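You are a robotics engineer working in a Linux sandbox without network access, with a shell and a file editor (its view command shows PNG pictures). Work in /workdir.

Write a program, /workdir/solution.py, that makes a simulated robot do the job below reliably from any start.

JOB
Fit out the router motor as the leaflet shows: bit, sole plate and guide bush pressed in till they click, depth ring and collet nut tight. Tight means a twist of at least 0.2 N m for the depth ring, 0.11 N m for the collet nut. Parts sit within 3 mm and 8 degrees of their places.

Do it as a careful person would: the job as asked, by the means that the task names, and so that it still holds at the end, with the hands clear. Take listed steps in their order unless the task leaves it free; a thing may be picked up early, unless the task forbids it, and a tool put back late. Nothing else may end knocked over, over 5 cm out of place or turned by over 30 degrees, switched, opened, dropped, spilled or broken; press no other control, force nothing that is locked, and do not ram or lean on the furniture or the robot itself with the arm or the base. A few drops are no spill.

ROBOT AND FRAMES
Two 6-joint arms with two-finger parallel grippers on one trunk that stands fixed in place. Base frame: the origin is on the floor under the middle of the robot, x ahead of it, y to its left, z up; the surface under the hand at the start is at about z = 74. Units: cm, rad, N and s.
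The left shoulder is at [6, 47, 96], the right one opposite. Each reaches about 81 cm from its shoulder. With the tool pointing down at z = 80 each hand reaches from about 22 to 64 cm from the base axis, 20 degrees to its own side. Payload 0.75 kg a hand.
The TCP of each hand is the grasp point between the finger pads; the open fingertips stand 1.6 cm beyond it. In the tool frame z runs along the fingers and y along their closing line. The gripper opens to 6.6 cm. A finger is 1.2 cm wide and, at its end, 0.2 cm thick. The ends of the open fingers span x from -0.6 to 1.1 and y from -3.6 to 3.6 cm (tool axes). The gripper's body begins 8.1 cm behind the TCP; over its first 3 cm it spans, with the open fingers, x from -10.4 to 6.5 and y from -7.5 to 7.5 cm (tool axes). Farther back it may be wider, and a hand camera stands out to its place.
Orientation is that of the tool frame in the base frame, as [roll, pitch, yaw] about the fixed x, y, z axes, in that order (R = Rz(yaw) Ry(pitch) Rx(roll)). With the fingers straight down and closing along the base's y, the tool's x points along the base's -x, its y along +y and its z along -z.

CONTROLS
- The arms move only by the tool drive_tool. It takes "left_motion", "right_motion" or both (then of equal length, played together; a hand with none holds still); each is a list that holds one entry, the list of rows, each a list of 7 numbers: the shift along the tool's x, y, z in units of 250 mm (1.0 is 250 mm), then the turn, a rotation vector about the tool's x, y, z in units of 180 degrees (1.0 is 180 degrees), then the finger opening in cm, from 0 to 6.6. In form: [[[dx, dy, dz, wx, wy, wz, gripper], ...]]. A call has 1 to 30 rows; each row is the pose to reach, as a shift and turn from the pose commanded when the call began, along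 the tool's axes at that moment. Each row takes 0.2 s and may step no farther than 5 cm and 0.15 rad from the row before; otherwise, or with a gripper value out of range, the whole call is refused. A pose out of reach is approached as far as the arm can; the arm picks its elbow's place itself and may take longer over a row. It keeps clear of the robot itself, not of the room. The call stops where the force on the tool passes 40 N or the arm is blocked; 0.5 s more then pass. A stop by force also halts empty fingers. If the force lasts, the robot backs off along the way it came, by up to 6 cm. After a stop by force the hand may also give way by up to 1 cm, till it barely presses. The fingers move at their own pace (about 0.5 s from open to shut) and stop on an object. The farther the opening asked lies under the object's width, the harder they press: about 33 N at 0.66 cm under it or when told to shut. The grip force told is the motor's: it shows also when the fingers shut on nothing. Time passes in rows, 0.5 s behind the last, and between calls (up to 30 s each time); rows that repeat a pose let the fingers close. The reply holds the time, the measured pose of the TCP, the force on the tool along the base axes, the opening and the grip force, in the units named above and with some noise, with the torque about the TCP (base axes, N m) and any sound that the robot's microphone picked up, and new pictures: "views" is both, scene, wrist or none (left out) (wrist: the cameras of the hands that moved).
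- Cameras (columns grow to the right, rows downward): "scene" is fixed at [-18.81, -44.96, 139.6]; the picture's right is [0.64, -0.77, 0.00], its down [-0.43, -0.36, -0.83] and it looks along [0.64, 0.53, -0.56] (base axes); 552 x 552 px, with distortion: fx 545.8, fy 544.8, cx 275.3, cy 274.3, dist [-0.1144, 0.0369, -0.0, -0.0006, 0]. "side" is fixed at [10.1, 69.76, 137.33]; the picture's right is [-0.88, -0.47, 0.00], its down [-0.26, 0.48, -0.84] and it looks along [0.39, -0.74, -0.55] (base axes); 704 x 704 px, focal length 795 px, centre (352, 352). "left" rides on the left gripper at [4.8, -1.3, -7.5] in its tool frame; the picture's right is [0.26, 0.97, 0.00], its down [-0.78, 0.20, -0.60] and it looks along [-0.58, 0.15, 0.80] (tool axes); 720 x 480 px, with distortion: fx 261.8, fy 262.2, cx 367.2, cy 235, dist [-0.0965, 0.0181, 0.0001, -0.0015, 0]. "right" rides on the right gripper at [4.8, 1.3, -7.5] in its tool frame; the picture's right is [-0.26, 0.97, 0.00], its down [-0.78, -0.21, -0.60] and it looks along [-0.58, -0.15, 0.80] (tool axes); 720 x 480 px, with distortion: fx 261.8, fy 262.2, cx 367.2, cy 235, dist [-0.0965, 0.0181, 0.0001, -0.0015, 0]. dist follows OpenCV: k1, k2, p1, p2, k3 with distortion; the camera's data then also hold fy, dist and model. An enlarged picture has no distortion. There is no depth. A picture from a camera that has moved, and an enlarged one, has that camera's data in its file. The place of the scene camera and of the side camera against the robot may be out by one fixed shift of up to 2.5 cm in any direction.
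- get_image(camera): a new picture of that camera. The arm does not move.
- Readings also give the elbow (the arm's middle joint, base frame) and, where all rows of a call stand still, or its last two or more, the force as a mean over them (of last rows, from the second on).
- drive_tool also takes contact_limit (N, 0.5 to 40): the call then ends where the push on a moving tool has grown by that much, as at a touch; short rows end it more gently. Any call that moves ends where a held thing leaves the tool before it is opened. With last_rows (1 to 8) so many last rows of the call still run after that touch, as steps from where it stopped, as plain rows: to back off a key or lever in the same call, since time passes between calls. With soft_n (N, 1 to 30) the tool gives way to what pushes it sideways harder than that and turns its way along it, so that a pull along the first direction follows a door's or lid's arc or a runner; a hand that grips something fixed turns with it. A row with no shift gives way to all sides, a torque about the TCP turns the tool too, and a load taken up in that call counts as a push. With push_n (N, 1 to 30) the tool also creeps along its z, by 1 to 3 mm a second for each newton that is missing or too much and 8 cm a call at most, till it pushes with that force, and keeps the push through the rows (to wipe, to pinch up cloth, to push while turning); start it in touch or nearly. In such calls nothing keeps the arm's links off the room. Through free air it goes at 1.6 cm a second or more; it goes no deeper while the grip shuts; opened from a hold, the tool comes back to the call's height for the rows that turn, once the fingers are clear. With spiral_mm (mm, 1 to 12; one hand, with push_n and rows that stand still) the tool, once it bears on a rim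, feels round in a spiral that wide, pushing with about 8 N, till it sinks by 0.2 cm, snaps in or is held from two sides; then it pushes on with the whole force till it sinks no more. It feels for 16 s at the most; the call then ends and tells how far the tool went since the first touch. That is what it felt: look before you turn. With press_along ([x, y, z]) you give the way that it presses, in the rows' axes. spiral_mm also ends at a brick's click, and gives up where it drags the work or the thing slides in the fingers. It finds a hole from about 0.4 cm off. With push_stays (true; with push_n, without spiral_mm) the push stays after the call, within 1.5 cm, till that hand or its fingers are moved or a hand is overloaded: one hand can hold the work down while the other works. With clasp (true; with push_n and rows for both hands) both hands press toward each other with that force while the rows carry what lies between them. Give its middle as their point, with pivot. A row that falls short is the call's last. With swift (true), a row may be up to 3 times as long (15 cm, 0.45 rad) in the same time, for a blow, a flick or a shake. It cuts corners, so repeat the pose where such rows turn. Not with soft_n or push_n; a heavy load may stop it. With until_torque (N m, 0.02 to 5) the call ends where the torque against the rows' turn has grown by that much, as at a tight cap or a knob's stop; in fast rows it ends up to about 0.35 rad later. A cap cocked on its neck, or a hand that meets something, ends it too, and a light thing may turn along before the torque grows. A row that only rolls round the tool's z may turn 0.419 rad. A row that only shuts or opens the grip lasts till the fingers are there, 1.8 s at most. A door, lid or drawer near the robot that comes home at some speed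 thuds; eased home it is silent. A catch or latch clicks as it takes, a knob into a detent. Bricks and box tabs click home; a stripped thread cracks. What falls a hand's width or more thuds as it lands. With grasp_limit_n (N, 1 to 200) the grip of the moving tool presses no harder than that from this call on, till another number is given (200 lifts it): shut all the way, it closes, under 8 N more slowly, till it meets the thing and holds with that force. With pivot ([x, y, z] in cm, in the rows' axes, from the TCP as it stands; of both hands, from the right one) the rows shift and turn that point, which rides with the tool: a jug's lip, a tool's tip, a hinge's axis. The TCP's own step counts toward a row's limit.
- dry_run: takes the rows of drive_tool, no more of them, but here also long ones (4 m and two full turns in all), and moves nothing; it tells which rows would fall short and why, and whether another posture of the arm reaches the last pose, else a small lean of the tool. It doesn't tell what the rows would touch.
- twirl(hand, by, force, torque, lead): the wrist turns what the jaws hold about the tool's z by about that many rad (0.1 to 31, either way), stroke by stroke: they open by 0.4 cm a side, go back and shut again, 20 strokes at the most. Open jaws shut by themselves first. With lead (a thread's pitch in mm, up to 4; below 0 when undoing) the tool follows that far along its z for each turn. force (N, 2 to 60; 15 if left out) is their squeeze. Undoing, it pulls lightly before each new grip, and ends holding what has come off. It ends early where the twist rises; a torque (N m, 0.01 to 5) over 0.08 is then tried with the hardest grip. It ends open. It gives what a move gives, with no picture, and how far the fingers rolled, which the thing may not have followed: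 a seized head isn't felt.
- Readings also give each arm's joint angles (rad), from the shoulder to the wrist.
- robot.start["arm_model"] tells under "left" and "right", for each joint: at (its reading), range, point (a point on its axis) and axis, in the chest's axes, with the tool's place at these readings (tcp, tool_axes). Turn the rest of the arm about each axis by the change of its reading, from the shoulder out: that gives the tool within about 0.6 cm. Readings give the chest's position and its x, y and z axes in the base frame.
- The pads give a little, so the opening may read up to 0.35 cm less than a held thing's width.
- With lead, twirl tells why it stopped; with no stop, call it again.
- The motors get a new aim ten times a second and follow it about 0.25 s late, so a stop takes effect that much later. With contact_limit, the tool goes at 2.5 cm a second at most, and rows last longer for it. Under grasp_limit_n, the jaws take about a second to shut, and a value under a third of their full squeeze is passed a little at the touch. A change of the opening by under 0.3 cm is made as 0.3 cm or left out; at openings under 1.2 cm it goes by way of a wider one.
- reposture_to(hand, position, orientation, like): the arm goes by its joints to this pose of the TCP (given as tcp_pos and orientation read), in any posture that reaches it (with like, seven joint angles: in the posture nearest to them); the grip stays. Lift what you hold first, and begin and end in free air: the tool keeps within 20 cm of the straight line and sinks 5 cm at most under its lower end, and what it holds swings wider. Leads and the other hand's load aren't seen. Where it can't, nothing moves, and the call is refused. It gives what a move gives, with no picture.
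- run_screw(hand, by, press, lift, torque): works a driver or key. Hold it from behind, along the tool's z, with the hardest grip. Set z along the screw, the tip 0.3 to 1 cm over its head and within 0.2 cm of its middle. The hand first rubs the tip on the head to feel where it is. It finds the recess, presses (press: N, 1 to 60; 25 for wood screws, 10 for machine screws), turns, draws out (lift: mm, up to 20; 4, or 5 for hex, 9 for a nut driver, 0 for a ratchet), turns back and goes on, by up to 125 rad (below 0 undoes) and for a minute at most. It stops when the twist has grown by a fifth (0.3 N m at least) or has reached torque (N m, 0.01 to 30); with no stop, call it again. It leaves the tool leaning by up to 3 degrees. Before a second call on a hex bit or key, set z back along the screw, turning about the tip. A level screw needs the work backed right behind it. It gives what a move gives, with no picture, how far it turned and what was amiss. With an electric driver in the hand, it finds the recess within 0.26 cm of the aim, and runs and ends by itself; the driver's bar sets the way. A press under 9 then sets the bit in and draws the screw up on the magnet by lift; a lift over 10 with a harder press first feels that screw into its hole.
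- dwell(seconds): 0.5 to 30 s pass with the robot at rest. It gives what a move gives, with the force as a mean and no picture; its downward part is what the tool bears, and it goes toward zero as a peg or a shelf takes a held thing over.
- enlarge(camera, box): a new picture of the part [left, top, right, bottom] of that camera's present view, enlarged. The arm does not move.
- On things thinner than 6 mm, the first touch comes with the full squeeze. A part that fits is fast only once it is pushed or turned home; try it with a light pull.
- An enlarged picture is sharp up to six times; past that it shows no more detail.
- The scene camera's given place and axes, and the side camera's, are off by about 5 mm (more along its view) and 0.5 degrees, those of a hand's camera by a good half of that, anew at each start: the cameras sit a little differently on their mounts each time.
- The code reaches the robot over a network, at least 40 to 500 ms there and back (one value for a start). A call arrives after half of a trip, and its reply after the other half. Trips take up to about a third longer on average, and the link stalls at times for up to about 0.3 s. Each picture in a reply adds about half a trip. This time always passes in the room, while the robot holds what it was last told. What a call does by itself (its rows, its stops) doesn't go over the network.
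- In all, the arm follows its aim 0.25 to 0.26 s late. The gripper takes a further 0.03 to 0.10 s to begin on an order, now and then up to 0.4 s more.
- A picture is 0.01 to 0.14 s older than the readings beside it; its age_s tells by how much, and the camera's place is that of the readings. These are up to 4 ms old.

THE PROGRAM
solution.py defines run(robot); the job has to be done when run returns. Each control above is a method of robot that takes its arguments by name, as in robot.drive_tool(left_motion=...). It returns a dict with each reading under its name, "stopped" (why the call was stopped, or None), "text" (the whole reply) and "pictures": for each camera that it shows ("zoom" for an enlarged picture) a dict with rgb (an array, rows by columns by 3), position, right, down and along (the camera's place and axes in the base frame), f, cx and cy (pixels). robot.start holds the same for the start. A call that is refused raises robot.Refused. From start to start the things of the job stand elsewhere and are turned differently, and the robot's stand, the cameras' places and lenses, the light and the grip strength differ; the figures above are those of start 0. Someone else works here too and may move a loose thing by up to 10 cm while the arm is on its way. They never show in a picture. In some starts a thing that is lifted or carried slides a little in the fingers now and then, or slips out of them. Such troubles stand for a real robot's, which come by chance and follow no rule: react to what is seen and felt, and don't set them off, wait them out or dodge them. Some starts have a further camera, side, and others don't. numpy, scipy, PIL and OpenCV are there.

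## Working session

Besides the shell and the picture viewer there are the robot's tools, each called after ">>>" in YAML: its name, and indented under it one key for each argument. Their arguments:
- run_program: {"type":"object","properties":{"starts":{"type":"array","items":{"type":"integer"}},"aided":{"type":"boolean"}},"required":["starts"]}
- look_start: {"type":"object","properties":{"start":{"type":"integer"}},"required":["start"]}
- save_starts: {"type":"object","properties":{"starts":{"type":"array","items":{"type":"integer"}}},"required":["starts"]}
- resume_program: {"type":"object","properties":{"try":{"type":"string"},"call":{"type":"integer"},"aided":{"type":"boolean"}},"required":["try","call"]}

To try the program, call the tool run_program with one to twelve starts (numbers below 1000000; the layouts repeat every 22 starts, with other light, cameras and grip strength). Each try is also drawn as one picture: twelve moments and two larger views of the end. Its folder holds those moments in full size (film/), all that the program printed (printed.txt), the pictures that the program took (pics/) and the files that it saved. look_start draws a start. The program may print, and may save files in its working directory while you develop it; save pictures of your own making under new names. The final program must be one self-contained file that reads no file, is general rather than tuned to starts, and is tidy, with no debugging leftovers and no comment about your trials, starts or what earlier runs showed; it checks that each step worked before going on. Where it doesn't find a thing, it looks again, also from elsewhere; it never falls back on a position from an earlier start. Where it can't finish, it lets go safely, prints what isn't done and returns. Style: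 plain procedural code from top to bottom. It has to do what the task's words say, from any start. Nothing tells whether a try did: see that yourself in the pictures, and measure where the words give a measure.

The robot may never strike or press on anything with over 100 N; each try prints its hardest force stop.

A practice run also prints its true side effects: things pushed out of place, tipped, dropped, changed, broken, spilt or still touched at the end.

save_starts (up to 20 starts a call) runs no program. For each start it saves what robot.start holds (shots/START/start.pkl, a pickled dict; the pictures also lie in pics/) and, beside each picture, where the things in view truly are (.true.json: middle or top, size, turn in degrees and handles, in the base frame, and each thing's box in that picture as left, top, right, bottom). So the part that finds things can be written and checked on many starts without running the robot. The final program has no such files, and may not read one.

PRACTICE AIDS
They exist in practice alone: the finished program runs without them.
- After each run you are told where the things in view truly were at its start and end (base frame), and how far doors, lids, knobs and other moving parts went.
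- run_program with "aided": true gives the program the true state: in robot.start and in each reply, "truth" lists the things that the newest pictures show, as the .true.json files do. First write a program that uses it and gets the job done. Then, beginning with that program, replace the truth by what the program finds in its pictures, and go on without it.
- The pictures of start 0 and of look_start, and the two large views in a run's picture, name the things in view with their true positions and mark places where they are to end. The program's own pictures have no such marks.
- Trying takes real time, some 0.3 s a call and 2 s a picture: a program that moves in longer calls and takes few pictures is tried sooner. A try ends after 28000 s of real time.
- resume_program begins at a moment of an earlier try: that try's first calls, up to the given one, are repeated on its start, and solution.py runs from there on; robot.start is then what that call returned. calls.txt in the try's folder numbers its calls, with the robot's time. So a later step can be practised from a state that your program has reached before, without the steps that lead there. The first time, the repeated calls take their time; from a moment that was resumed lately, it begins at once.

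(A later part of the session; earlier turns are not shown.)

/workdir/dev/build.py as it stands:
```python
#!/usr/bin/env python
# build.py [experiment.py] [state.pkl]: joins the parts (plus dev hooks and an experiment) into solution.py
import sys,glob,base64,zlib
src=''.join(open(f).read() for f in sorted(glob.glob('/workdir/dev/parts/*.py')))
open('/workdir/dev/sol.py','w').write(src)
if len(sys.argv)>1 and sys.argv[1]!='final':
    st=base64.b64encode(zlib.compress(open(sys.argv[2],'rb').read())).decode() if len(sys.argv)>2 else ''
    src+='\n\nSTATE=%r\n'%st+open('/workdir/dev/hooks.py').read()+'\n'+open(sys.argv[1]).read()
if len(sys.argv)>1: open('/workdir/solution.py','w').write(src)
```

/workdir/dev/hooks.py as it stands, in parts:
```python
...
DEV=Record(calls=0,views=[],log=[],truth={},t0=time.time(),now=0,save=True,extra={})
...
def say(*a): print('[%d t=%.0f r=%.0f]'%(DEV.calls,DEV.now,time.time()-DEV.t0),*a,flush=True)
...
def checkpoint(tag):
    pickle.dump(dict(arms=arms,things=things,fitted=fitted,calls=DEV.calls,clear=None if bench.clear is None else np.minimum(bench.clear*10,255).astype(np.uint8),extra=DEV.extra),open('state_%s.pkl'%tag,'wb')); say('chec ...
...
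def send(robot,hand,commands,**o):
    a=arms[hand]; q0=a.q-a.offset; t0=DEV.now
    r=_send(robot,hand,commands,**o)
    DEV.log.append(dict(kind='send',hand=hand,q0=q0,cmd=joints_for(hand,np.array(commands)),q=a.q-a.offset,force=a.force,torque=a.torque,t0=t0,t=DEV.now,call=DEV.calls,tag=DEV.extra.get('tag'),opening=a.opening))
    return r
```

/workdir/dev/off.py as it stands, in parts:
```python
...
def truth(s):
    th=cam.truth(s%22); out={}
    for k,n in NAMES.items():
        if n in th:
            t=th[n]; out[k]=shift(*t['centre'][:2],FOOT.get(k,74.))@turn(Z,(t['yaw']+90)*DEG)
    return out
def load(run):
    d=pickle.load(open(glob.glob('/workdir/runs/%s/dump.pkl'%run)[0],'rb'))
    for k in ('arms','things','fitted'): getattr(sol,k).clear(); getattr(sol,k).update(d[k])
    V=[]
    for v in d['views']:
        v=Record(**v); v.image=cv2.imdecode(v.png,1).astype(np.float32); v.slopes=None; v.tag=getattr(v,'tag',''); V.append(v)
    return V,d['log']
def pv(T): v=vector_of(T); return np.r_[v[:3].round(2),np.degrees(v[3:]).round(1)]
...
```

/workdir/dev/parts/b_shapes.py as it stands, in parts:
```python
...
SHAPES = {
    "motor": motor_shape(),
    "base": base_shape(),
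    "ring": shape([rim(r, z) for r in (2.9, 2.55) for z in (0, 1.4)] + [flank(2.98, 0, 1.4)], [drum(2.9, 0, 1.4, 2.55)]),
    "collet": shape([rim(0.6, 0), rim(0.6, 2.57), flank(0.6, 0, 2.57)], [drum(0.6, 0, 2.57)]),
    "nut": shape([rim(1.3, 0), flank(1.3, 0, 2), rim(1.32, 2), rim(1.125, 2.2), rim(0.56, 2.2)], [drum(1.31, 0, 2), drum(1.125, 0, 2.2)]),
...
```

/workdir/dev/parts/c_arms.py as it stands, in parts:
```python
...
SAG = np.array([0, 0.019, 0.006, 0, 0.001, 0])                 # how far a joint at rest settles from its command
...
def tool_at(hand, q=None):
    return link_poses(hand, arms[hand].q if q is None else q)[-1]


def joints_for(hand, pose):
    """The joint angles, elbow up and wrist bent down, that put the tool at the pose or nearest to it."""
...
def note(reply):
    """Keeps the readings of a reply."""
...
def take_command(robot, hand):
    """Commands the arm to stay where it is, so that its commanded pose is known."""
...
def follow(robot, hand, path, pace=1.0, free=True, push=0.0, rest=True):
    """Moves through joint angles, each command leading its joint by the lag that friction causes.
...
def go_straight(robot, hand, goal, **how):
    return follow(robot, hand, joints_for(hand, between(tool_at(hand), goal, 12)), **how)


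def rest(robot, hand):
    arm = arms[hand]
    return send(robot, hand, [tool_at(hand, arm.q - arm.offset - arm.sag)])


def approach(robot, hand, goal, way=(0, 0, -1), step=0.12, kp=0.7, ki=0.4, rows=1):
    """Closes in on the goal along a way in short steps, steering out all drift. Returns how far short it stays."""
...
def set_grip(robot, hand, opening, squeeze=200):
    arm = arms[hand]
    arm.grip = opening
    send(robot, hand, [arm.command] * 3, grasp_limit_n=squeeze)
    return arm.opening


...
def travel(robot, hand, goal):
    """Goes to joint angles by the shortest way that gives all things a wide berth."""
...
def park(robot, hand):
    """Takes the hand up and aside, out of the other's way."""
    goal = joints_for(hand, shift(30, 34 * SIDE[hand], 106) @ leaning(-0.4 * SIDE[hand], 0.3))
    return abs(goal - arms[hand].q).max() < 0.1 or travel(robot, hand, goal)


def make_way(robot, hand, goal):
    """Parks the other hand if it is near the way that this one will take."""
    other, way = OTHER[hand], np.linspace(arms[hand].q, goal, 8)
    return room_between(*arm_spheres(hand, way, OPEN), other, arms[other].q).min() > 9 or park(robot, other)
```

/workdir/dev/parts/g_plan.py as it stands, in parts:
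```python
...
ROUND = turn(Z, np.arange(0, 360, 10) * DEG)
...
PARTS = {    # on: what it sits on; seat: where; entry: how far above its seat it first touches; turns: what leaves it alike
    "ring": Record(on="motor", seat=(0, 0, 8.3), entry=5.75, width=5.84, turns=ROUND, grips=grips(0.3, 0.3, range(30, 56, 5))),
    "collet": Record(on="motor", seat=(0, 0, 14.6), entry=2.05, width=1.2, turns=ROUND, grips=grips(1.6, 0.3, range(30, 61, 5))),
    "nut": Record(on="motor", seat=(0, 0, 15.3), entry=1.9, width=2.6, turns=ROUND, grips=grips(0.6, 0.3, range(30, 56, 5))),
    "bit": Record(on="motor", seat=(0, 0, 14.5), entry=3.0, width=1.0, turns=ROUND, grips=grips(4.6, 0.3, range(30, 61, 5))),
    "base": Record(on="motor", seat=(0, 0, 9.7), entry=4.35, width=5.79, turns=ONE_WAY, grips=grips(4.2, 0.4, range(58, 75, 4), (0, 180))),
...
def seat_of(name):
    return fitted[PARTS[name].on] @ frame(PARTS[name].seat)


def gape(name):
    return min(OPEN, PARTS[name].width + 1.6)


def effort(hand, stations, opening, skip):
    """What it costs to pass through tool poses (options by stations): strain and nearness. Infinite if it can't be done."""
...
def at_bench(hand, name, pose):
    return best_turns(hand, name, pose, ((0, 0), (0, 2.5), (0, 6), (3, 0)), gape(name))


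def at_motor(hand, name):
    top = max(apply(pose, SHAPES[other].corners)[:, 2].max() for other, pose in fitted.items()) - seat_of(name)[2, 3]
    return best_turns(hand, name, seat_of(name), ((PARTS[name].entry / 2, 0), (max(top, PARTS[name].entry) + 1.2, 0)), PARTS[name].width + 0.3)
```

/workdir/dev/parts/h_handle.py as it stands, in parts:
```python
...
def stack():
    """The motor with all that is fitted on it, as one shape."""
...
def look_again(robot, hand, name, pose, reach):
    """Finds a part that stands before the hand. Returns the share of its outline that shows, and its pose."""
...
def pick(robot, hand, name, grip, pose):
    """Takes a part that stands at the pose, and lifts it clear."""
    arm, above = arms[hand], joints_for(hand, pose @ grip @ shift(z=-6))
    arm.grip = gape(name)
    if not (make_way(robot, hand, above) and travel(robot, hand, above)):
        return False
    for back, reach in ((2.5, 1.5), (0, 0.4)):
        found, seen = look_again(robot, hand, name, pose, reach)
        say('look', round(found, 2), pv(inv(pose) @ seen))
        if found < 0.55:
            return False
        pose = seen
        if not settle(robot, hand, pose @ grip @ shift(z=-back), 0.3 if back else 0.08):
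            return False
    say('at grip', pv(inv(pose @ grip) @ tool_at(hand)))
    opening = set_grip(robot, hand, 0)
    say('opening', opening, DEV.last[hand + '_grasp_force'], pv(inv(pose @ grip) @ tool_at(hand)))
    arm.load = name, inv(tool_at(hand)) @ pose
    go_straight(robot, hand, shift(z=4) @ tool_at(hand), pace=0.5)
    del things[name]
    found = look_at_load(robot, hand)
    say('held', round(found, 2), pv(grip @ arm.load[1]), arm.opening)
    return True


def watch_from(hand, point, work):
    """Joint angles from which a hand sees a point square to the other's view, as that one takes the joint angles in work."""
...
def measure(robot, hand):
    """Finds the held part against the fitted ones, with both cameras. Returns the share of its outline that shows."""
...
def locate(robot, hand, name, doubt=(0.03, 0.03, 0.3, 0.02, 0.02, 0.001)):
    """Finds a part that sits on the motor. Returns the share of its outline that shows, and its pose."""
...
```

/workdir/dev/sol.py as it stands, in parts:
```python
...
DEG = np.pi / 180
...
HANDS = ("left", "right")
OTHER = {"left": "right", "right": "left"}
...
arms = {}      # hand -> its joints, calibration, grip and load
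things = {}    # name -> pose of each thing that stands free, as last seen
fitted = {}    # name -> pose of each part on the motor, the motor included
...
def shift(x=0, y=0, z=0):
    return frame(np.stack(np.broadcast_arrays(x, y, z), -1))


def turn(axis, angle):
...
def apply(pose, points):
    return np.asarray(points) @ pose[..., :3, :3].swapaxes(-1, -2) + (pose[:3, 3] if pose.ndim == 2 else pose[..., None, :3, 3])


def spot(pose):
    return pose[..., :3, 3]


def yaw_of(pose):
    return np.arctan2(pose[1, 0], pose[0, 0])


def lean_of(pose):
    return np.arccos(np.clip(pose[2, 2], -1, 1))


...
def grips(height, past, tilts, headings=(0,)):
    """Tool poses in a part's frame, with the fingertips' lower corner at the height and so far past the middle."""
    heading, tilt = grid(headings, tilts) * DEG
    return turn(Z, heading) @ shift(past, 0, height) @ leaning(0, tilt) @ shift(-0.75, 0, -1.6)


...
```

>>> resume_program:
  try: "012_start0"
  call: 128

```text
start 0: the program ran to its end; ended at 322 s after 90 calls; force stops 0; side effects: none; picture: runs/019_start0/film.png
truly, at the start (base frame, cm): collet middle [40.4, -30.8, 75.3], turned -179.0 degrees; router base middle [31.2, 23.5, 78.8], turned 74.0 degrees; chip shield middle [47.0, -24.8, 76.9], turned -3.0 degrees; depth ring middle [32.5, -0.5, 74.7], turned 117.0 degrees; collet nut middle [33.2, -14.2, 75.1], turned -5.0 degrees; template bit middle [47.2, -19.7, 77.6], turned -93.0 degrees; sole plate middle [47.4, 30.1, 75.8], turned -51.0 degrees; guide bush middle [31.4, -26.1, 74.7], turned -121.0 degrees; collet block middle [47.2, -19.7, 74.9], turned -93.0 degrees; leaflet middle [67.1, 4.9, 87.3], turned -96.0 degrees; sole rest middle [47.4, 30.1, 74.7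], turned -51.0 degrees
truly, at the end (base frame, cm): collet middle [40.4, -30.8, 75.3], turned -179.0 degrees; router base middle [31.2, 23.5, 78.8], turned 74.0 degrees; chip shield middle [47.0, -24.8, 76.9], turned -3.0 degrees; depth ring middle [47.5, -1.0, 83.2], turned 42.0 degrees; collet nut middle [33.2, -14.2, 75.1], turned -5.0 degrees; template bit middle [47.2, -19.7, 77.6], turned -93.0 degrees; sole plate middle [47.4, 30.1, 75.8], turned -51.0 degrees; guide bush middle [31.4, -26.1, 74.7], turned -121.0 degrees; leaflet middle [67.1, 4.9, 87.3], turned -96.0 degrees; collet block middle [47.2, -19.7, 74.9], turned -93.0 degrees; sole rest middle [47.4, 30.1, 74.7], turned -51.0 degrees
[[  40.      30.      20.      10.       0.     -10.     -20.     -30.     -40.     -50.     -60.     -70.     -80.     -90.    -100.    -110.    -120.    -130.   ]
 [     inf      inf      inf    1.211    0.379    0.215    0.215    0.215    0.215    0.217    0.215    0.215    0.215    0.217    0.463    1.501      inf      inf]]
[133 t=154 r=5] ring 0.65 [-0.01  0.02  9.18  0.1   0.   -0.  ] z 9.181
[140 t=171 r=14] miss [ 0.02  0.14 -0.12] open 5.75 | 0.12 F[ 2. -4.  1.] | -0.01 F[ 4. -6.  0.] | 0.13 F[-4.  5.  1.] | 0.15 F[-6.  4.  0.] 
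[144 t=175 r=18] ring 0.63 [ 0.01  0.01  9.13 -0.3  -0.1  -0.  ] z 9.135
[151 t=193 r=27] miss [-0.08  0.1  -0.18] open 5.76 | 0.08 F[ 3. -3.  1.] | 0.03 F[ 3. -2. -0.] | 0.07 F[-3.  4. -2.] | -0.03 F[-3.  5.  4.] 
[155 t=197 r=30] ring 0.61 [ 0.    0.04  9.05 -0.    0.1  -0.  ] z 9.048
[162 t=214 r=40] miss [-0.07  0.07 -0.15] open 5.79 | 0.00 F[ 0. -2.  0.] | 0.06 F[ 4. -4. -1.] | 0.13 F[-6.  3. -0.] | -0.01 F[-5.  5.  5.] 
[166 t=218 r=44] ring 0.61 [ 0.    0.02  8.97 -0.3  -0.   -0.  ] z 8.970
[173 t=236 r=53] miss [0.02 0.01 0.02] open 5.80 | 0.09 F[ 1. -2. -3.] | 0.03 F[ 4. -3. -3.] | 0.09 F[-7.  4.  2.] | 0.13 F[-9.  9.  4.] 
[177 t=239 r=56] ring 0.58 [ 0.01  0.01  8.87 -0.1  -0.   -0.  ] z 8.868
[184 t=257 r=67] miss [ 0.01 -0.12  0.04] open 5.82 | 0.15 F[ 8. -9.  0.] | 0.03 F[ 3. -4.  0.] | 0.08 F[-6.  5.  2.] | 0.10 F[-10.   9.   4.] 
[188 t=261 r=70] ring 0.58 [-0.    0.03  8.8   0.    0.2  -0.  ] z 8.802
[195 t=278 r=80] miss [-0.04  0.02 -0.1 ] open 5.82 | 0.05 F[-1. -1. -0.] | 0.04 F[-1.  2.  0.] | 0.02 F[-6.  5.  2.] | 0.02 F[-8.  6.  2.] 
[199 t=283 r=83] ring 0.61 [ 0.    0.03  8.72 -0.1   0.3  -0.  ] z 8.717
[206 t=300 r=93] miss [-0.   -0.12  0.09] open 5.82 | 0.10 F[ 2. -3. -2.] | 0.02 F[ 1. -1. -2.] | 0.10 F[-6.  3.  2.] | 0.14 F[-6.  5.  3.] 
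[210 t=304 r=96] ring 0.59 [ 0.    0.03  8.64 -0.2  -0.1  -0.  ] z 8.645
   [216 drive_tool t=319.2] stopped in row 7 (left hand): the held thing left the tool; the commanded pose is now the measured one ['stopped in row 7 (left hand): the held thing left the tool; the commanded pose is now the measured one']
[218 t=322 r=106] miss [ 0.14 -0.22  0.28] open 5.79 | 0.34 F[ 7. -8. -3.] | 0.41 F[ 11. -12.  -6.] | -0.41 F[ 2. -2. -2.] | 1.27 F[  1. -11.   3.] 
[218 t=322 r=106] checkpoint tight
[218 t=322 r=106] end
```

```bash
cat /workdir/runs/019_start0/printed.txt
```

```text
[[  40.      30.      20.      10.       0.     -10.     -20.     -30.     -40.     -50.     -60.     -70.     -80.     -90.    -100.    -110.    -120.    -130.   ]
 [     inf      inf      inf    1.211    0.379    0.215    0.215    0.215    0.215    0.217    0.215    0.215    0.215    0.217    0.463    1.501      inf      inf]]
[133 t=154 r=5] ring 0.65 [-0.01  0.02  9.18  0.1   0.   -0.  ] z 9.181
[140 t=171 r=14] miss [ 0.02  0.14 -0.12] open 5.75 | 0.12 F[ 2. -4.  1.] | -0.01 F[ 4. -6.  0.] | 0.13 F[-4.  5.  1.] | 0.15 F[-6.  4.  0.] 
[144 t=175 r=18] ring 0.63 [ 0.01  0.01  9.13 -0.3  -0.1  -0.  ] z 9.135
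[151 t=193 r=27] miss [-0.08  0.1  -0.18] open 5.76 | 0.08 F[ 3. -3.  1.] | 0.03 F[ 3. -2. -0.] | 0.07 F[-3.  4. -2.] | -0.03 F[-3.  5.  4.] 
[155 t=197 r=30] ring 0.61 [ 0.    0.04  9.05 -0.    0.1  -0.  ] z 9.048
[162 t=214 r=40] miss [-0.07  0.07 -0.15] open 5.79 | 0.00 F[ 0. -2.  0.] | 0.06 F[ 4. -4. -1.] | 0.13 F[-6.  3. -0.] | -0.01 F[-5.  5.  5.] 
[166 t=218 r=44] ring 0.61 [ 0.    0.02  8.97 -0.3  -0.   -0.  ] z 8.970
[173 t=236 r=53] miss [0.02 0.01 0.02] open 5.80 | 0.09 F[ 1. -2. -3.] | 0.03 F[ 4. -3. -3.] | 0.09 F[-7.  4.  2.] | 0.13 F[-9.  9.  4.] 
[177 t=239 r=56] ring 0.58 [ 0.01  0.01  8.87 -0.1  -0.   -0.  ] z 8.868
[184 t=257 r=67] miss [ 0.01 -0.12  0.04] open 5.82 | 0.15 F[ 8. -9.  0.] | 0.03 F[ 3. -4.  0.] | 0.08 F[-6.  5.  2.] | 0.10 F[-10.   9.   4.] 
[188 t=261 r=70] ring 0.58 [-0.    0.03  8.8   0.    0.2  -0.  ] z 8.802
[195 t=278 r=80] miss [-0.04  0.02 -0.1 ] open 5.82 | 0.05 F[-1. -1. -0.] | 0.04 F[-1.  2.  0.] | 0.02 F[-6.  5.  2.] | 0.02 F[-8.  6.  2.] 
[199 t=283 r=83] ring 0.61 [ 0.    0.03  8.72 -0.1   0.3  -0.  ] z 8.717
[206 t=300 r=93] miss [-0.   -0.12  0.09] open 5.82 | 0.10 F[ 2. -3. -2.] | 0.02 F[ 1. -1. -2.] | 0.10 F[-6.  3.  2.] | 0.14 F[-6.  5.  3.] 
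[210 t=304 r=96] ring 0.59 [ 0.    0.03  8.64 -0.2  -0.1  -0.  ] z 8.645
   [216 drive_tool t=319.2] stopped in row 7 (left hand): the held thing left the tool; the commanded pose is now the measured one ['stopped in row 7 (left hand): the held thing left the tool; the commanded pose is now the measured one']
[218 t=322 r=106] miss [ 0.14 -0.22  0.28] open 5.79 | 0.34 F[ 7. -8. -3.] | 0.41 F[ 11. -12.  -6.] | -0.41 F[ 2. -2. -2.] | 1.27 F[  1. -11.   3.] 
[218 t=322 r=106] checkpoint tight
[218 t=322 r=106] end
```

```bash
cd /workdir/dev; tail -14 ../runs/019_start0/calls.txt | cut -c1-200; python - <<'E'
from off import *
V,log=load('019_start0'); L=[l for l in log if l['kind']=='send']
M=fitted['motor']; g=grips(0.35,0.3,(38,))[0]
for l in L[-20:]:
    T=inv(M)@tool_at('left',l['q']+arms['left'].offset)@inv(g); C=inv(M)@tool_at('left',l['cmd'][-1]+arms['left'].offset+SAG)@inv(g)
    print(l['call'],len(l['cmd']),pv(T),pv(C)[[2,5]],l['force'],l['torque'],l['opening'])
E
```

```text
205 297.7 s drive_tool
206 300.1 s drive_tool
207 300.9 s drive_tool
208 302.1 s drive_tool
209 303.7 s drive_tool
210 303.8 s enlarge
211 308.4 s drive_tool
212 310.3 s drive_tool
213 312.1 s drive_tool
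214 314.5 s drive_tool
215 316.9 s drive_tool
216 319.2 s drive_tool
217 320.0 s reposture_to
218 322.4 s drive_tool
196 1 [  -0.03    0.03    8.63   -0.1     0.1  -100.3 ] [   9.4 -100.3] [-3.   3.5 -0.7] [0.   0.09 0.03] 5.82
197 3 [  -0.02    0.03    8.65    0.1    -0.1  -100.4 ] [   9.4 -100.3] [-0.4  0.4 -0.8] [ 0.05  0.09 -0.08] 6.6
198 6 [   0.11   -0.05   10.25    0.3    -0.2  -100.3 ] [  10.98 -100.  ] [ 3.4 -2.2  0.1] [ 0.03  0.04 -0.07] 6.6
200 19 [-0.11  0.09  9.75  0.2   0.5   0.1 ] [10.87  0.  ] [-1.4  2.5 -1.6] [-0.03 -0.05 -0.04] 6.6
201 5 [-0.   -0.12  8.81 -0.5   0.    0.  ] [ 9.55 -0.  ] [-1.2  0.1 -0.5] [-0.03  0.03  0.  ] 6.6
202 3 [ 0.07  0.02  8.81 -0.4   0.2   0.3 ] [ 9.55 -0.  ] [-0.3  0.8  0.3] [-0.11 -0.1   0.01] 5.82
203 8 [  0.05  -0.04   8.81  -0.4    0.1  -24.6 ] [ 10.99 -25.  ] [ 1.9 -2.7 -1.6] [-0.04  0.01  0.1 ] 5.82
204 8 [  0.04  -0.08   8.81  -0.5    0.1  -49.5 ] [ 10.98 -50.  ] [ 0.9 -0.8 -1.8] [-0.18 -0.05  0.02] 5.82
205 8 [ -0.    -0.08   8.78  -0.6   -0.   -74.5 ] [  8.02 -75.  ] [-5.9  3.2  2.2] [-0.14  0.03  0.1 ] 5.82
206 8 [ -0.05  -0.08   8.74  -0.5    0.1  -99.6 ] [   7.99 -100.  ] [-6.1  4.8  3.4] [0.05 0.1  0.14] 5.82
207 1 [ -0.05  -0.08   8.75  -0.6    0.1  -99.5 ] [  9.55 -99.6 ] [-0.8  1.1 -0.6] [ 0.05  0.15 -0.02] 5.82
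208 3 [ -0.03  -0.09   8.76  -0.4   -0.   -99.7 ] [  9.55 -99.6 ] [-0.3  0.3  1.1] [ 0.04  0.07 -0.08] 6.6
209 5 [  -0.02    0.1    10.07    0.4     0.   -100.4 ] [  10.92 -100.  ] [-1.9  2.3  0. ] [0.01 0.03 0.02] 6.6
211 19 [-0.07 -0.24 10.11 -0.3   0.    0.1 ] [10.85  0.  ] [-3.4  4.9 -1.4] [-0.05 -0.09 -0.07] 6.6
212 6 [ 0.14 -0.22  8.92 -0.7  -0.3   0.  ] [ 9.42 -0.  ] [ 1.4 -2.3 -0.7] [-0.08 -0.05 -0.04] 6.6
213 3 [ 0.19 -0.01  8.87 -0.3  -0.2   0.2 ] [ 9.42 -0.  ] [ 1.3 -1.8  1.9] [0.08 0.14 0.07] 5.79
214 8 [  0.3   -0.16   8.89  -0.9   -0.3  -24.2 ] [ 10.79 -25.  ] [ 6.9 -7.6 -3.2] [ 0.22 -0.03  0.35] 5.72
215 9 [  0.32  -0.41   8.96  -1.7   -0.5  -48.5 ] [ 10.78 -50.  ] [ 11.1 -12.5  -5.5] [-0.21  0.02  0.41] 5.71
217 8 [  0.19  -0.67   9.82  -1.6   -1.1  -73.4 ] [  7.88 -75.  ] [ 2.3 -2.1 -1.5] [-0.29  0.44 -0.42] 4.84
218 8 [ -0.22  -1.31   9.81  -2.7   -0.8  -96.8 ] [   7.85 -100.  ] [  0.7 -10.9   2.7] [-0.24 -0.05  1.25] 4.58
```

View /workdir/runs/019_start0/film.png

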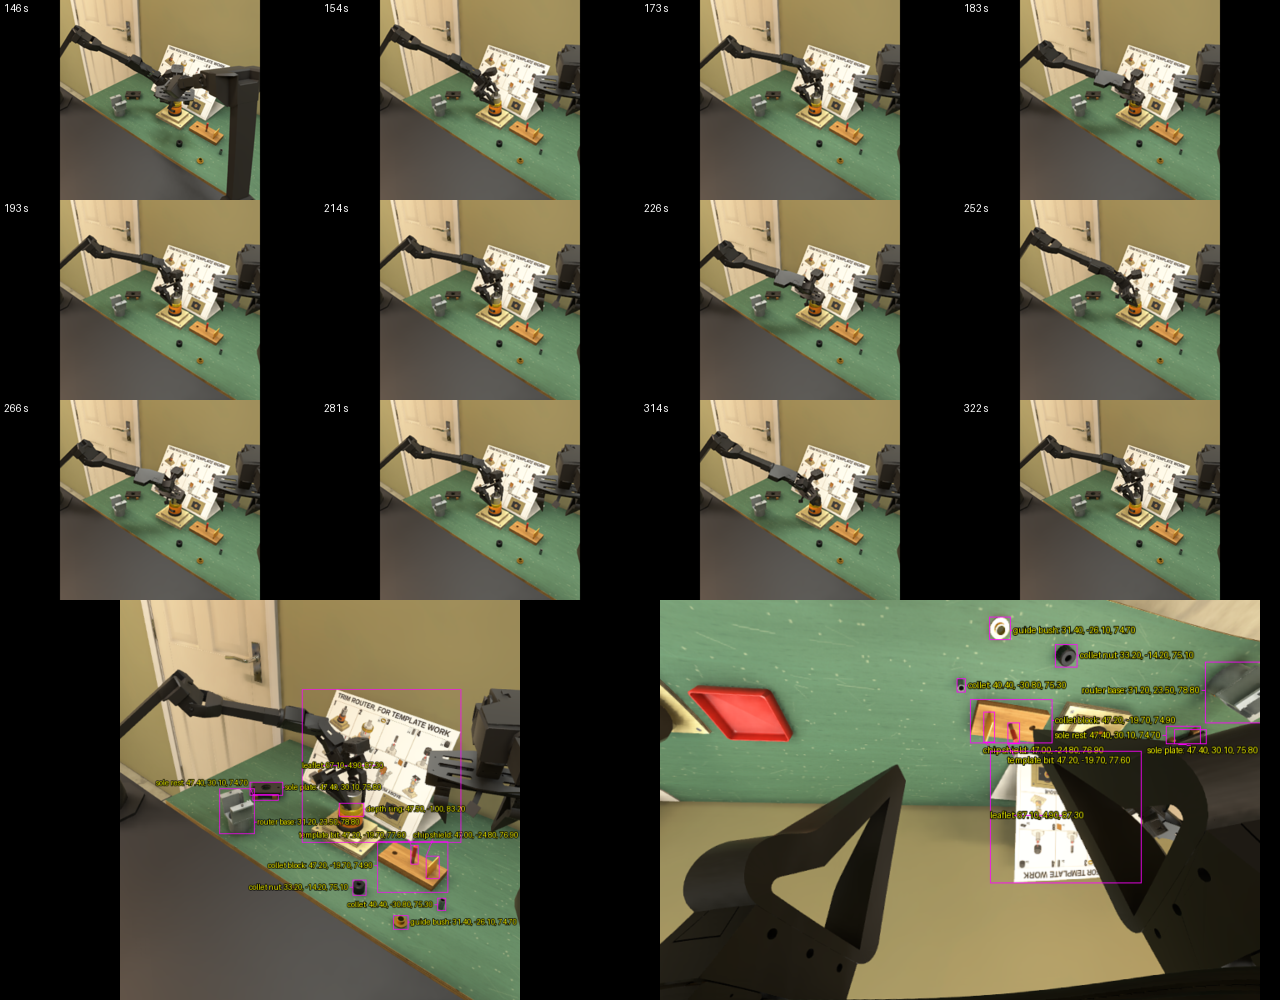

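```bash
cd /workdir/dev; cat >> hooks.py <<'E'
def resync(robot,calls):
    DEV.calls=calls; note(robot.dwell(seconds=0.5))
    for h in HANDS: take_command(robot,h)
def twist_about(hand):
    a=arms[hand]; return a.torque[2]+np.cross(spot(tool_at(hand))-spot(fitted['motor']),a.force)[2]/100
def true(robot,name,cam='scene'):
    robot.get_image(camera=cam); t=DEV.truth.get(name); return (t['centre'],t['yaw']) if t else None
E
cat > x5.py <<'E'
def experiment(robot):
    h='left'; arm=arms[h]; name='ring'; resync(robot,210); arm.grip=6.6
    g=grips(0.3,0.7,(38,))[0]
    fitted[name]=fitted['motor']@shift(z=8.62)
    h0=-20
    follow(robot,h,joints_for(h,fitted[name]@shift(z=1.4)@turn(Z,np.linspace(-100,h0,14)*DEG)@g))
    approach(robot,h,fitted[name]@turn(Z,h0*DEG)@g)
    set_grip(robot,h,0)
    say(true(robot,'depth ring'),arm.opening)
    for a in np.arange(h0-4,h0-72,-4):
        send(robot,h,[tool_at(h,joints_for(h,fitted[name]@turn(Z,a*DEG)@g)-arm.offset-arm.sag)]*4)
        say(a,pv(inv(fitted[name])@tool_at(h)@inv(g)),'tz %.2f'%twist_about(h),arm.force.round(),arm.opening,true(robot,'depth ring'))
E
python build.py x5.py ../runs/019_start0/state_tight.pkl
```

```text
(no output)
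```

>>> resume_program:
  try: "019_start0"
  call: 210
  aided: true

```text
start 0: the program ran to its end; ended at 346 s after 48 calls; force stops 0; side effects: trim ring is still touched; picture: runs/020_start0/film.png
truly, at the start (base frame, cm): collet middle [40.4, -30.8, 75.3], turned -179.0 degrees; router base middle [31.2, 23.5, 78.8], turned 74.0 degrees; chip shield middle [47.0, -24.8, 76.9], turned -3.0 degrees; depth ring middle [32.5, -0.5, 74.7], turned 117.0 degrees; collet nut middle [33.2, -14.2, 75.1], turned -5.0 degrees; template bit middle [47.2, -19.7, 77.6], turned -93.0 degrees; sole plate middle [47.4, 30.1, 75.8], turned -51.0 degrees; guide bush middle [31.4, -26.1, 74.7], turned -121.0 degrees; collet block middle [47.2, -19.7, 74.9], turned -93.0 degrees; leaflet middle [67.1, 4.9, 87.3], turned -96.0 degrees; sole rest middle [47.4, 30.1, 74.7], turned -51.0 degrees
truly, at the end (base frame, cm): collet middle [40.4, -30.8, 75.3], turned -179.0 degrees; router base middle [31.2, 23.5, 78.8], turned 74.0 degrees; chip shield middle [47.0, -24.8, 76.9], turned -3.0 degrees; depth ring middle [47.5, -1.0, 83.2], turned 42.0 degrees; collet nut middle [33.2, -14.2, 75.1], turned -5.0 degrees; template bit middle [47.2, -19.7, 77.6], turned -93.0 degrees; sole plate middle [47.4, 30.1, 75.8], turned -51.0 degrees; guide bush middle [31.4, -26.1, 74.7], turned -121.0 degrees; leaflet middle [67.1, 4.9, 87.3], turned -96.0 degrees; collet block middle [47.2, -19.7, 74.9], turned -93.0 degrees; sole rest middle [47.4, 30.1, 74.7], turned -51.0 degrees
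[224 t=320 r=95] ([47.5, -1.0, 83.2], 69.0) 5.73
[226 t=321 r=97] -24 [  0.12  -0.05   0.04  -0.1   -0.2  -23.1 ] tz 0.18 [ 1. -2.  3.] 5.72 ([47.5, -1.0, 83.2], 66.0)
[228 t=323 r=98] -28 [  0.14  -0.07   0.05  -0.2   -0.2  -27.3 ] tz 0.19 [-0. -1.  4.] 5.71 ([47.5, -1.0, 83.2], 63.0)
[230 t=324 r=100] -32 [  0.17  -0.12   0.03  -0.3   -0.2  -31.5 ] tz 0.18 [ 3. -3.  2.] 5.69 ([47.5, -1.0, 83.2], 59.0)
[232 t=326 r=102] -36 [  0.19  -0.15   0.07  -0.4   -0.   -35.5 ] tz 0.07 [ 3. -7.  2.] 5.68 ([47.5, -1.0, 83.2], 56.0)
[234 t=328 r=104] -40 [  0.18  -0.17   0.03  -0.6   -0.3  -39.5 ] tz 0.30 [ 6. -6.  1.] 5.67 ([47.5, -1.0, 83.2], 52.0)
[236 t=329 r=105] -44 [  0.16  -0.2    0.03  -0.7   -0.1  -43.1 ] tz 0.30 [ 5. -6.  2.] 5.66 ([47.5, -1.0, 83.2], 49.0)
[238 t=331 r=107] -48 [  0.14  -0.24   0.04  -0.6    0.2  -47.4 ] tz 0.32 [ 6. -6. -2.] 5.66 ([47.5, -1.0, 83.2], 45.0)
[240 t=332 r=109] -52 [  0.17  -0.26   0.03  -0.8   -0.2  -50.9 ] tz 0.55 [ 5. -8. -3.] 5.66 ([47.5, -1.0, 83.2], 42.0)
[242 t=334 r=110] -56 [  0.11  -0.3    0.08  -1.4   -0.   -54.6 ] tz 0.70 [ 5. -8. -7.] 5.66 ([47.5, -1.0, 83.2], 42.0)
[244 t=335 r=112] -60 [  0.11  -0.26   0.1   -1.    -0.4  -58.6 ] tz 0.38 [  7.  -9. -10.] 5.69 ([47.5, -1.0, 83.2], 42.0)
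[246 t=337 r=114] -64 [ -0.01  -0.09   0.13  -0.8    0.   -62.7 ] tz 0.50 [  3.  -4. -10.] 5.69 ([47.5, -1.0, 83.2], 42.0)
[248 t=338 r=115] -68 [ -0.05   0.06   0.14  -1.2    0.7  -65.9 ] tz 0.98 [-2. -0. -6.] 5.72 ([47.5, -1.0, 83.2], 42.0)
[250 t=340 r=117] -72 [ -0.07   0.08   0.16  -1.3    0.7  -69.6 ] tz 1.04 [-3.  1. -7.] 5.76 ([47.5, -1.0, 83.2], 42.0)
[252 t=342 r=119] -76 [ -0.02  -0.06   0.24  -0.5   -0.1  -74.7 ] tz 0.55 [ 0. -2. -6.] 5.73 ([47.5, -1.0, 83.2], 42.0)
[254 t=343 r=120] -80 [ -0.02  -0.24   0.28  -0.3   -0.2  -78.9 ] tz 0.58 [ 0. -5. -8.] 5.67 ([47.5, -1.0, 83.2], 42.0)
[256 t=345 r=122] -84 [ -0.03  -0.37   0.3   -0.6   -0.3  -82.  ] tz 1.06 [ 2. -8. -9.] 5.66 ([47.5, -1.0, 83.2], 42.0)
[258 t=346 r=124] -88 [ -0.03  -0.53   0.3   -1.1   -0.2  -85.7 ] tz 1.22 [  3. -10. -10.] 5.66 ([47.5, -1.0, 83.2], 42.0)
[258 t=346 r=124] end
```

```bash
grep -v get_image /workdir/runs/020_start0/printed.txt | cut -c1-200
```

```text
[224 t=320 r=95] ([47.5, -1.0, 83.2], 69.0) 5.73
[226 t=321 r=97] -24 [  0.12  -0.05   0.04  -0.1   -0.2  -23.1 ] tz 0.18 [ 1. -2.  3.] 5.72 ([47.5, -1.0, 83.2], 66.0)
[228 t=323 r=98] -28 [  0.14  -0.07   0.05  -0.2   -0.2  -27.3 ] tz 0.19 [-0. -1.  4.] 5.71 ([47.5, -1.0, 83.2], 63.0)
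[230 t=324 r=100] -32 [  0.17  -0.12   0.03  -0.3   -0.2  -31.5 ] tz 0.18 [ 3. -3.  2.] 5.69 ([47.5, -1.0, 83.2], 59.0)
[232 t=326 r=102] -36 [  0.19  -0.15   0.07  -0.4   -0.   -35.5 ] tz 0.07 [ 3. -7.  2.] 5.68 ([47.5, -1.0, 83.2], 56.0)
[234 t=328 r=104] -40 [  0.18  -0.17   0.03  -0.6   -0.3  -39.5 ] tz 0.30 [ 6. -6.  1.] 5.67 ([47.5, -1.0, 83.2], 52.0)
[236 t=329 r=105] -44 [  0.16  -0.2    0.03  -0.7   -0.1  -43.1 ] tz 0.30 [ 5. -6.  2.] 5.66 ([47.5, -1.0, 83.2], 49.0)
[238 t=331 r=107] -48 [  0.14  -0.24   0.04  -0.6    0.2  -47.4 ] tz 0.32 [ 6. -6. -2.] 5.66 ([47.5, -1.0, 83.2], 45.0)
[240 t=332 r=109] -52 [  0.17  -0.26   0.03  -0.8   -0.2  -50.9 ] tz 0.55 [ 5. -8. -3.] 5.66 ([47.5, -1.0, 83.2], 42.0)
[242 t=334 r=110] -56 [  0.11  -0.3    0.08  -1.4   -0.   -54.6 ] tz 0.70 [ 5. -8. -7.] 5.66 ([47.5, -1.0, 83.2], 42.0)
[244 t=335 r=112] -60 [  0.11  -0.26   0.1   -1.    -0.4  -58.6 ] tz 0.38 [  7.  -9. -10.] 5.69 ([47.5, -1.0, 83.2], 42.0)
[246 t=337 r=114] -64 [ -0.01  -0.09   0.13  -0.8    0.   -62.7 ] tz 0.50 [  3.  -4. -10.] 5.69 ([47.5, -1.0, 83.2], 42.0)
[248 t=338 r=115] -68 [ -0.05   0.06   0.14  -1.2    0.7  -65.9 ] tz 0.98 [-2. -0. -6.] 5.72 ([47.5, -1.0, 83.2], 42.0)
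[250 t=340 r=117] -72 [ -0.07   0.08   0.16  -1.3    0.7  -69.6 ] tz 1.04 [-3.  1. -7.] 5.76 ([47.5, -1.0, 83.2], 42.0)
[252 t=342 r=119] -76 [ -0.02  -0.06   0.24  -0.5   -0.1  -74.7 ] tz 0.55 [ 0. -2. -6.] 5.73 ([47.5, -1.0, 83.2], 42.0)
[254 t=343 r=120] -80 [ -0.02  -0.24   0.28  -0.3   -0.2  -78.9 ] tz 0.58 [ 0. -5. -8.] 5.67 ([47.5, -1.0, 83.2], 42.0)
[256 t=345 r=122] -84 [ -0.03  -0.37   0.3   -0.6   -0.3  -82.  ] tz 1.06 [ 2. -8. -9.] 5.66 ([47.5, -1.0, 83.2], 42.0)
[258 t=346 r=124] -88 [ -0.03  -0.53   0.3   -1.1   -0.2  -85.7 ] tz 1.22 [  3. -10. -10.] 5.66 ([47.5, -1.0, 83.2], 42.0)
[258 t=346 r=124] end
```

```bash
cd /workdir/dev; python - <<'E'
p='parts/h_handle.py'; s=open(p).read()
a=s.index("    for back, reach in ((2.5, 1.5)"); b=s.index("    say('at grip'")
s=s[:a]+'''    for back, reach in ((3, 1.5), (1.2, 0.4)):
        found, seen = look_again(robot, hand, name, pose, reach)
        say('look', round(found, 2), pv(inv(pose) @ seen))
        if found < 0.55:
            return False
        pose = seen
        go_straight(robot, hand, pose @ grip @ shift(z=-back), pace=0.5)
    approach(robot, hand, pose @ grip, (pose @ grip)[:3, Z], 0.25)
'''+s[b:]
s+='''

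def insert(robot, hand, name, seat, depth):
    """Carries the held part over its seat, lines it up and lowers it to a height above the seat. Returns the height reached."""
    arm, part = arms[hand], PARTS[name]

    def tool_for(height):
        return seat @ shift(z=height) @ inv(arm.load[1])

    hover = max(part.entry, stack_top() - seat[2, 3]) + 1.8
    work = joints_for(hand, np.array([tool_for(height) for height in (part.entry, hover, depth)]))
    post = watch_from(OTHER[hand], spot(seat) + (0, 0, part.entry), work)
    if post is None or not (make_way(robot, hand, work[1]) and travel(robot, hand, work[1]) and travel(robot, OTHER[hand], post)):
        return None
    for _ in range(5):
        measure(robot, hand)
        go_straight(robot, hand, tool_for(part.entry + 1.2), pace=0.4)
        measure(robot, hand)
        short = approach(robot, hand, tool_for(max(depth, part.entry - 0.6)))
        say('short', short, (100 * DEV.extra['trace'][-10:, :2]).round().T, arm.force)
        if short < 0.2:
            break
        measure(robot, hand)
        go_straight(robot, hand, shift(z=1.5) @ tool_at(hand), pace=0.4, free=False)
    short = approach(robot, hand, tool_for(depth), step=0.25)
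    say('short', short, arm.force)
    measure(robot, hand)
    return (inv(seat) @ tool_at(hand) @ arm.load[1])[2, 3]


def let_go(robot, hand, name):
    """Opens the fingers just enough and draws them back."""
    arms[hand].load = None
    set_grip(robot, hand, gape(name))
    go_straight(robot, hand, tool_at(hand) @ shift(z=-5), pace=0.4, free=False)


def twist_on(hand):
    """The torque with which the hand turns clockwise about the motor's axis."""
    arm = arms[hand]
    return arm.torque[Z] + np.cross(spot(tool_at(hand)) - spot(fitted["motor"]), arm.force)[Z] / 100


def longest_stroke(name):
    """The hand, grip and falling headings for the longest easy turn round a part on the motor."""
    headings, best = np.arange(150, -151, -5) * DEG, (-np.inf,)
    for hand, grip in product(HANDS, PARTS[name].turning):
        tools = fitted[name] @ turn(Z, headings) @ grip
        costs = effort(hand, np.stack([tools, shift(z=1.4) @ tools], 1), gape(name), (name,))
        for first in range(len(headings) - 8):
            for last in range(first + 8, min(first + 25, len(headings))):
                worth = (last - first) / 8 - costs[first:last + 1].max()
                if worth > best[0]:
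                    best = worth, hand, grip, headings[first], headings[last]
    return best[1:]


def screw_down(robot, name):
    """Turns a part down its thread stroke by stroke, till it has come home and holds the twist."""
    part = PARTS[name]
    hand, grip, first, last = longest_stroke(name)
    say('stroke', hand, np.degrees([np.pi - lean_of(grip), first, last]))

    def tools(heading, up=0.0):
        return fitted[name] @ shift(z=up) @ turn(Z, heading) @ grip

    park(robot, OTHER[hand])
    arms[hand].grip = gape(name)
    if not travel(robot, hand, joints_for(hand, tools(first, 1.4))):
        return False
    for _ in range(30):
        found, seen = locate(robot, hand, name)
        left = (inv(seat_of(name)) @ seen)[2, 3]
        fitted[name] = seat_of(name) @ shift(z=left)
        approach(robot, hand, tools(first), step=0.4)
        set_grip(robot, hand, 0)
        heading, tight, line = first, False, ''
        while heading > last + 0.01 and not tight:
            way = np.linspace(heading, max(last, heading - (0.45 if left > 0.6 * part.pitch else 0.14)), 5)[1:]
            heading = way[-1]
            tight = not follow(robot, hand, joints_for(hand, tools(way, (way - first) * part.pitch / (2 * np.pi))), free=False, rest=False)[1]
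            tight |= twist_on(hand) > part.twist
            line += ' %.2f' % twist_on(hand)
        say('left %.3f found %.2f open %.2f' % (left, found, arms[hand].opening), line)
        rest(robot, hand)
        set_grip(robot, hand, gape(name))
        if tight:
            break
        way = np.r_[heading, np.linspace(heading, first, 16)]
        follow(robot, hand, joints_for(hand, tools(way, np.r_[1.0, np.full(16, 1.4)])))
    let_go(robot, hand, name)
    found, seen = locate(robot, hand, name)
    say('final', found, pv(inv(seat_of(name)) @ seen))
    fitted[name] = seat_of(name)
    return tight
'''
open(p,'w').write(s)
p='parts/g_plan.py'; s=open(p).read()
s=s.replace('''seat=(0, 0, 8.3), entry=5.75, width=5.84, turns=ROUND, grips=grips(0.3, 0.3, range(30, 56, 5))),''','''seat=(0, 0, 8.6), entry=5.45, width=5.84, turns=ROUND, grips=grips(0.3, 0.4, range(30, 56, 5)),
                   turning=grips(0.25, 0.6, range(30, 56, 5)), pitch=0.3, twist=0.5),''')
s=s.replace('''grips=grips(0.6, 0.3, range(30, 56, 5))),''','''grips=grips(0.6, 0.3, range(30, 56, 5)),
                  turning=grips(0.4, 0.6, range(30, 56, 5)), pitch=0.2, twist=0.3),''')
s=s.replace('''    top = max(apply(pose, SHAPES[other].corners)[:, 2].max() for other, pose in fitted.items()) - seat_of(name)[2, 3]
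''','''    top = stack_top() - seat_of(name)[2, 3]
''').replace('''def gape(name):''','''def stack_top():
    return max(apply(pose, SHAPES[name].corners)[:, 2].max() for name, pose in fitted.items())


def gape(name):''')
open(p,'w').write(s)
E
cat >> hooks.py <<'E'
def choose(name):
    best=None
    for h in HANDS:
        a,pa=at_bench(h,name,things[name]); b,pb=at_motor(h,name); k=np.argmin(a+b)
        if best is None or (a+b)[k]<best[0]: best=((a+b)[k],h,PARTS[name].grips[k],pa[k],pb[k])
    say(name,best[:2],'tilt',np.degrees(np.pi-lean_of(best[2])),np.degrees(yaw_of(best[3])),np.degrees(yaw_of(best[4])))
    return best[1:]
E
cat > x5.py <<'E'
def experiment(robot):
    name='ring'
    hand,grip,pose,seat=choose(name)
    pick(robot,hand,name,grip,pose)
    z=insert(robot,hand,name,seat,0.45); say('height',z)
    let_go(robot,hand,name); fitted[name]=seat_of(name)@shift(z=z)
    say(screw_down(robot,name))
    checkpoint('ring')
    name='collet'
    hand,grip,pose,seat=choose(name)
    pick(robot,hand,name,grip,pose)
    checkpoint('collet_held')
    z=insert(robot,hand,name,seat,0.7); say('height',z)
    let_go(robot,hand,name); fitted[name]=seat_of(name)@shift(z=z/2)
    for h in HANDS: f,T=locate(robot,h,name); say(f,pv(inv(fitted['motor'])@T))
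    checkpoint('collet')
E
python build.py x5.py ../runs/011_start0/state_survey.pkl
```

```text
(no output)
```

>>> resume_program:
  try: "011_start0"
  call: 71

```text
start 0: the program ran to its end; ended at 378 s after 190 calls; force stops 0; side effects: none; picture: runs/021_start0/film.png
truly, at the start (base frame, cm): collet middle [40.4, -30.8, 75.3], turned -179.0 degrees; router base middle [31.2, 23.5, 78.8], turned 74.0 degrees; chip shield middle [47.0, -24.8, 76.9], turned -3.0 degrees; depth ring middle [32.5, -0.5, 74.7], turned 117.0 degrees; collet nut middle [33.2, -14.2, 75.1], turned -5.0 degrees; template bit middle [47.2, -19.7, 77.6], turned -93.0 degrees; sole plate middle [47.4, 30.1, 75.8], turned -51.0 degrees; guide bush middle [31.4, -26.1, 74.7], turned -121.0 degrees; collet block middle [47.2, -19.7, 74.9], turned -93.0 degrees; leaflet middle [67.1, 4.9, 87.3], turned -96.0 degrees; sole rest middle [47.4, 30.1, 74.7], turned -51.0 degrees
truly, at the end (base frame, cm): collet middle [47.5, -1.0, 90.1], turned 163.0 degrees; router base middle [31.2, 23.5, 78.8], turned 74.0 degrees; chip shield middle [47.0, -24.8, 76.9], turned -3.0 degrees; depth ring middle [47.5, -1.0, 83.2], turned 167.0 degrees; collet nut middle [33.2, -14.2, 75.1], turned -5.0 degrees; template bit middle [47.2, -19.7, 77.6], turned -93.0 degrees; sole plate middle [47.4, 30.1, 75.8], turned -51.0 degrees; guide bush middle [31.4, -26.1, 74.7], turned -121.0 degrees; leaflet middle [67.1, 4.9, 87.3], turned -96.0 degrees; collet block middle [47.2, -19.7, 74.9], turned -93.0 degrees; sole rest middle [47.4, 30.1, 74.7], turned -51.0 degrees
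  0.02  0.52  0.5   0.1  49.4 ] slip [ 0.03 -0.   -0.04  0.6  -0.4  -0.  ] [(0.84, array([-0.01,  0.03,  0.06])), (0.79, array([-0.03,  0.01,  0.03]))]
[117 t=146 r=37] height 0.5153479745435501
[119 t=150 r=39] stroke right [ 40. 105. -10.]
[130 t=173 r=53] left 0.604 found 0.63 open 5.75  0.10 0.05 -0.08 0.08 -0.05
[142 t=196 r=66] left 0.495 found 0.64 open 5.73  0.08 -0.00 0.01 0.12 0.10
[154 t=219 r=80] left 0.403 found 0.60 open 5.72  0.07 0.01 0.10 0.11 0.15
[166 t=242 r=95] left 0.312 found 0.63 open 5.75  0.09 -0.01 0.11 0.11 0.10
[180 t=267 r=111] left 0.215 found 0.62 open 5.73  -0.08 0.10 0.13 0.15 0.10
[202 t=306 r=139] left 0.116 found 0.63 open 5.72  0.06 0.07 0.04 0.12 0.14 0.02 0.05 0.07 0.08 0.13 0.10 0.01 0.02 0.11 0.09
[213 t=325 r=150] left 0.022 found 0.65 open 5.75  0.29 0.40 0.32 0.56
[218 t=330 r=154] final 0.6558229660437895 [-0.02 -0.03 -0.    0.1  -0.   -0.  ]
[218 t=330 r=154] True
[218 t=330 r=154] checkpoint ring
[218 t=330 r=154] collet (np.float64(0.7262023430951224), 'right') tilt 29.999999999999993 69.99989658972308 50.18205649972092
[220 t=334 r=157] look 0.82 [ 0.09 -0.03  0.01  0.    0.    0.  ]
[222 t=337 r=158] look 0.81 [-0.03  0.02  0.04  0.    0.    0.  ]
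[227 t=343 r=161] at grip [-0.04 -0.01  0.04  0.    0.    0.1 ]
[228 t=345 r=162] opening 1.05 33.1 [-0.03  0.    0.04 -0.2   0.2   0.1 ]
[230 t=347 r=164] held 0.83 [ 0.03 -0.01  0.05 -0.2  -0.5   0.  ] 1.05
[230 t=347 r=164] checkpoint collet_held
[234 t=355 r=172] measure 0.78 [-0.09 -0.07  3.53 -0.4   0.2  50.2 ] slip [-0.05  0.04 -0.   -0.2   0.    0.  ] [(0.81, array([-0.05,  0.07,  0.07])), (0.7, array([-0.01, -0.06,  0.07]))]
[237 t=357 r=175] measure 0.77 [-0.01 -0.03  3.3   0.   -0.3  49.9 ] slip [-0.02  0.08 -0.02  0.1  -0.3   0.  ] [(0.77, array([-0.07,  0.08,  0.1 ])), (0.71, array([-0.02, -0.05,  0.06]))]
[253 t=371 r=184] short -0.0012487284901396833 [[-7. -7. -7. -6. -7.  3.  4.  3. -0. -0.]
 [-3.  1.  0. -2. -2. -1. -1. -1. -4. -1.]] [-0.1  0.1 -0.1]
[255 t=374 r=186] short -0.0027766357579110945 [-1.2 -0.4  2.1]
[257 t=374 r=187] measure 0.78 [ 0.04 -0.04  0.72 -0.6   1.1  50.  ] slip [-0.03 -0.06  0.02  0.2   1.2  -0.  ] [(0.72, array([-0.03,  0.05,  0.07])), (0.71, array([-0.05, -0.04,  0.05]))]
[257 t=374 r=187] height 0.7206062955030998
[260 t=378 r=190] 0.8358092430927752 [ 0.    0.01 14.87  0.2   0.   -0.  ]
[261 t=378 r=191] 0.7820100308558193 [ 0.01 -0.01 14.86  0.2   0.4  -0.  ]
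[261 t=378 r=191] checkpoint collet
[261 t=378 r=191] end
```

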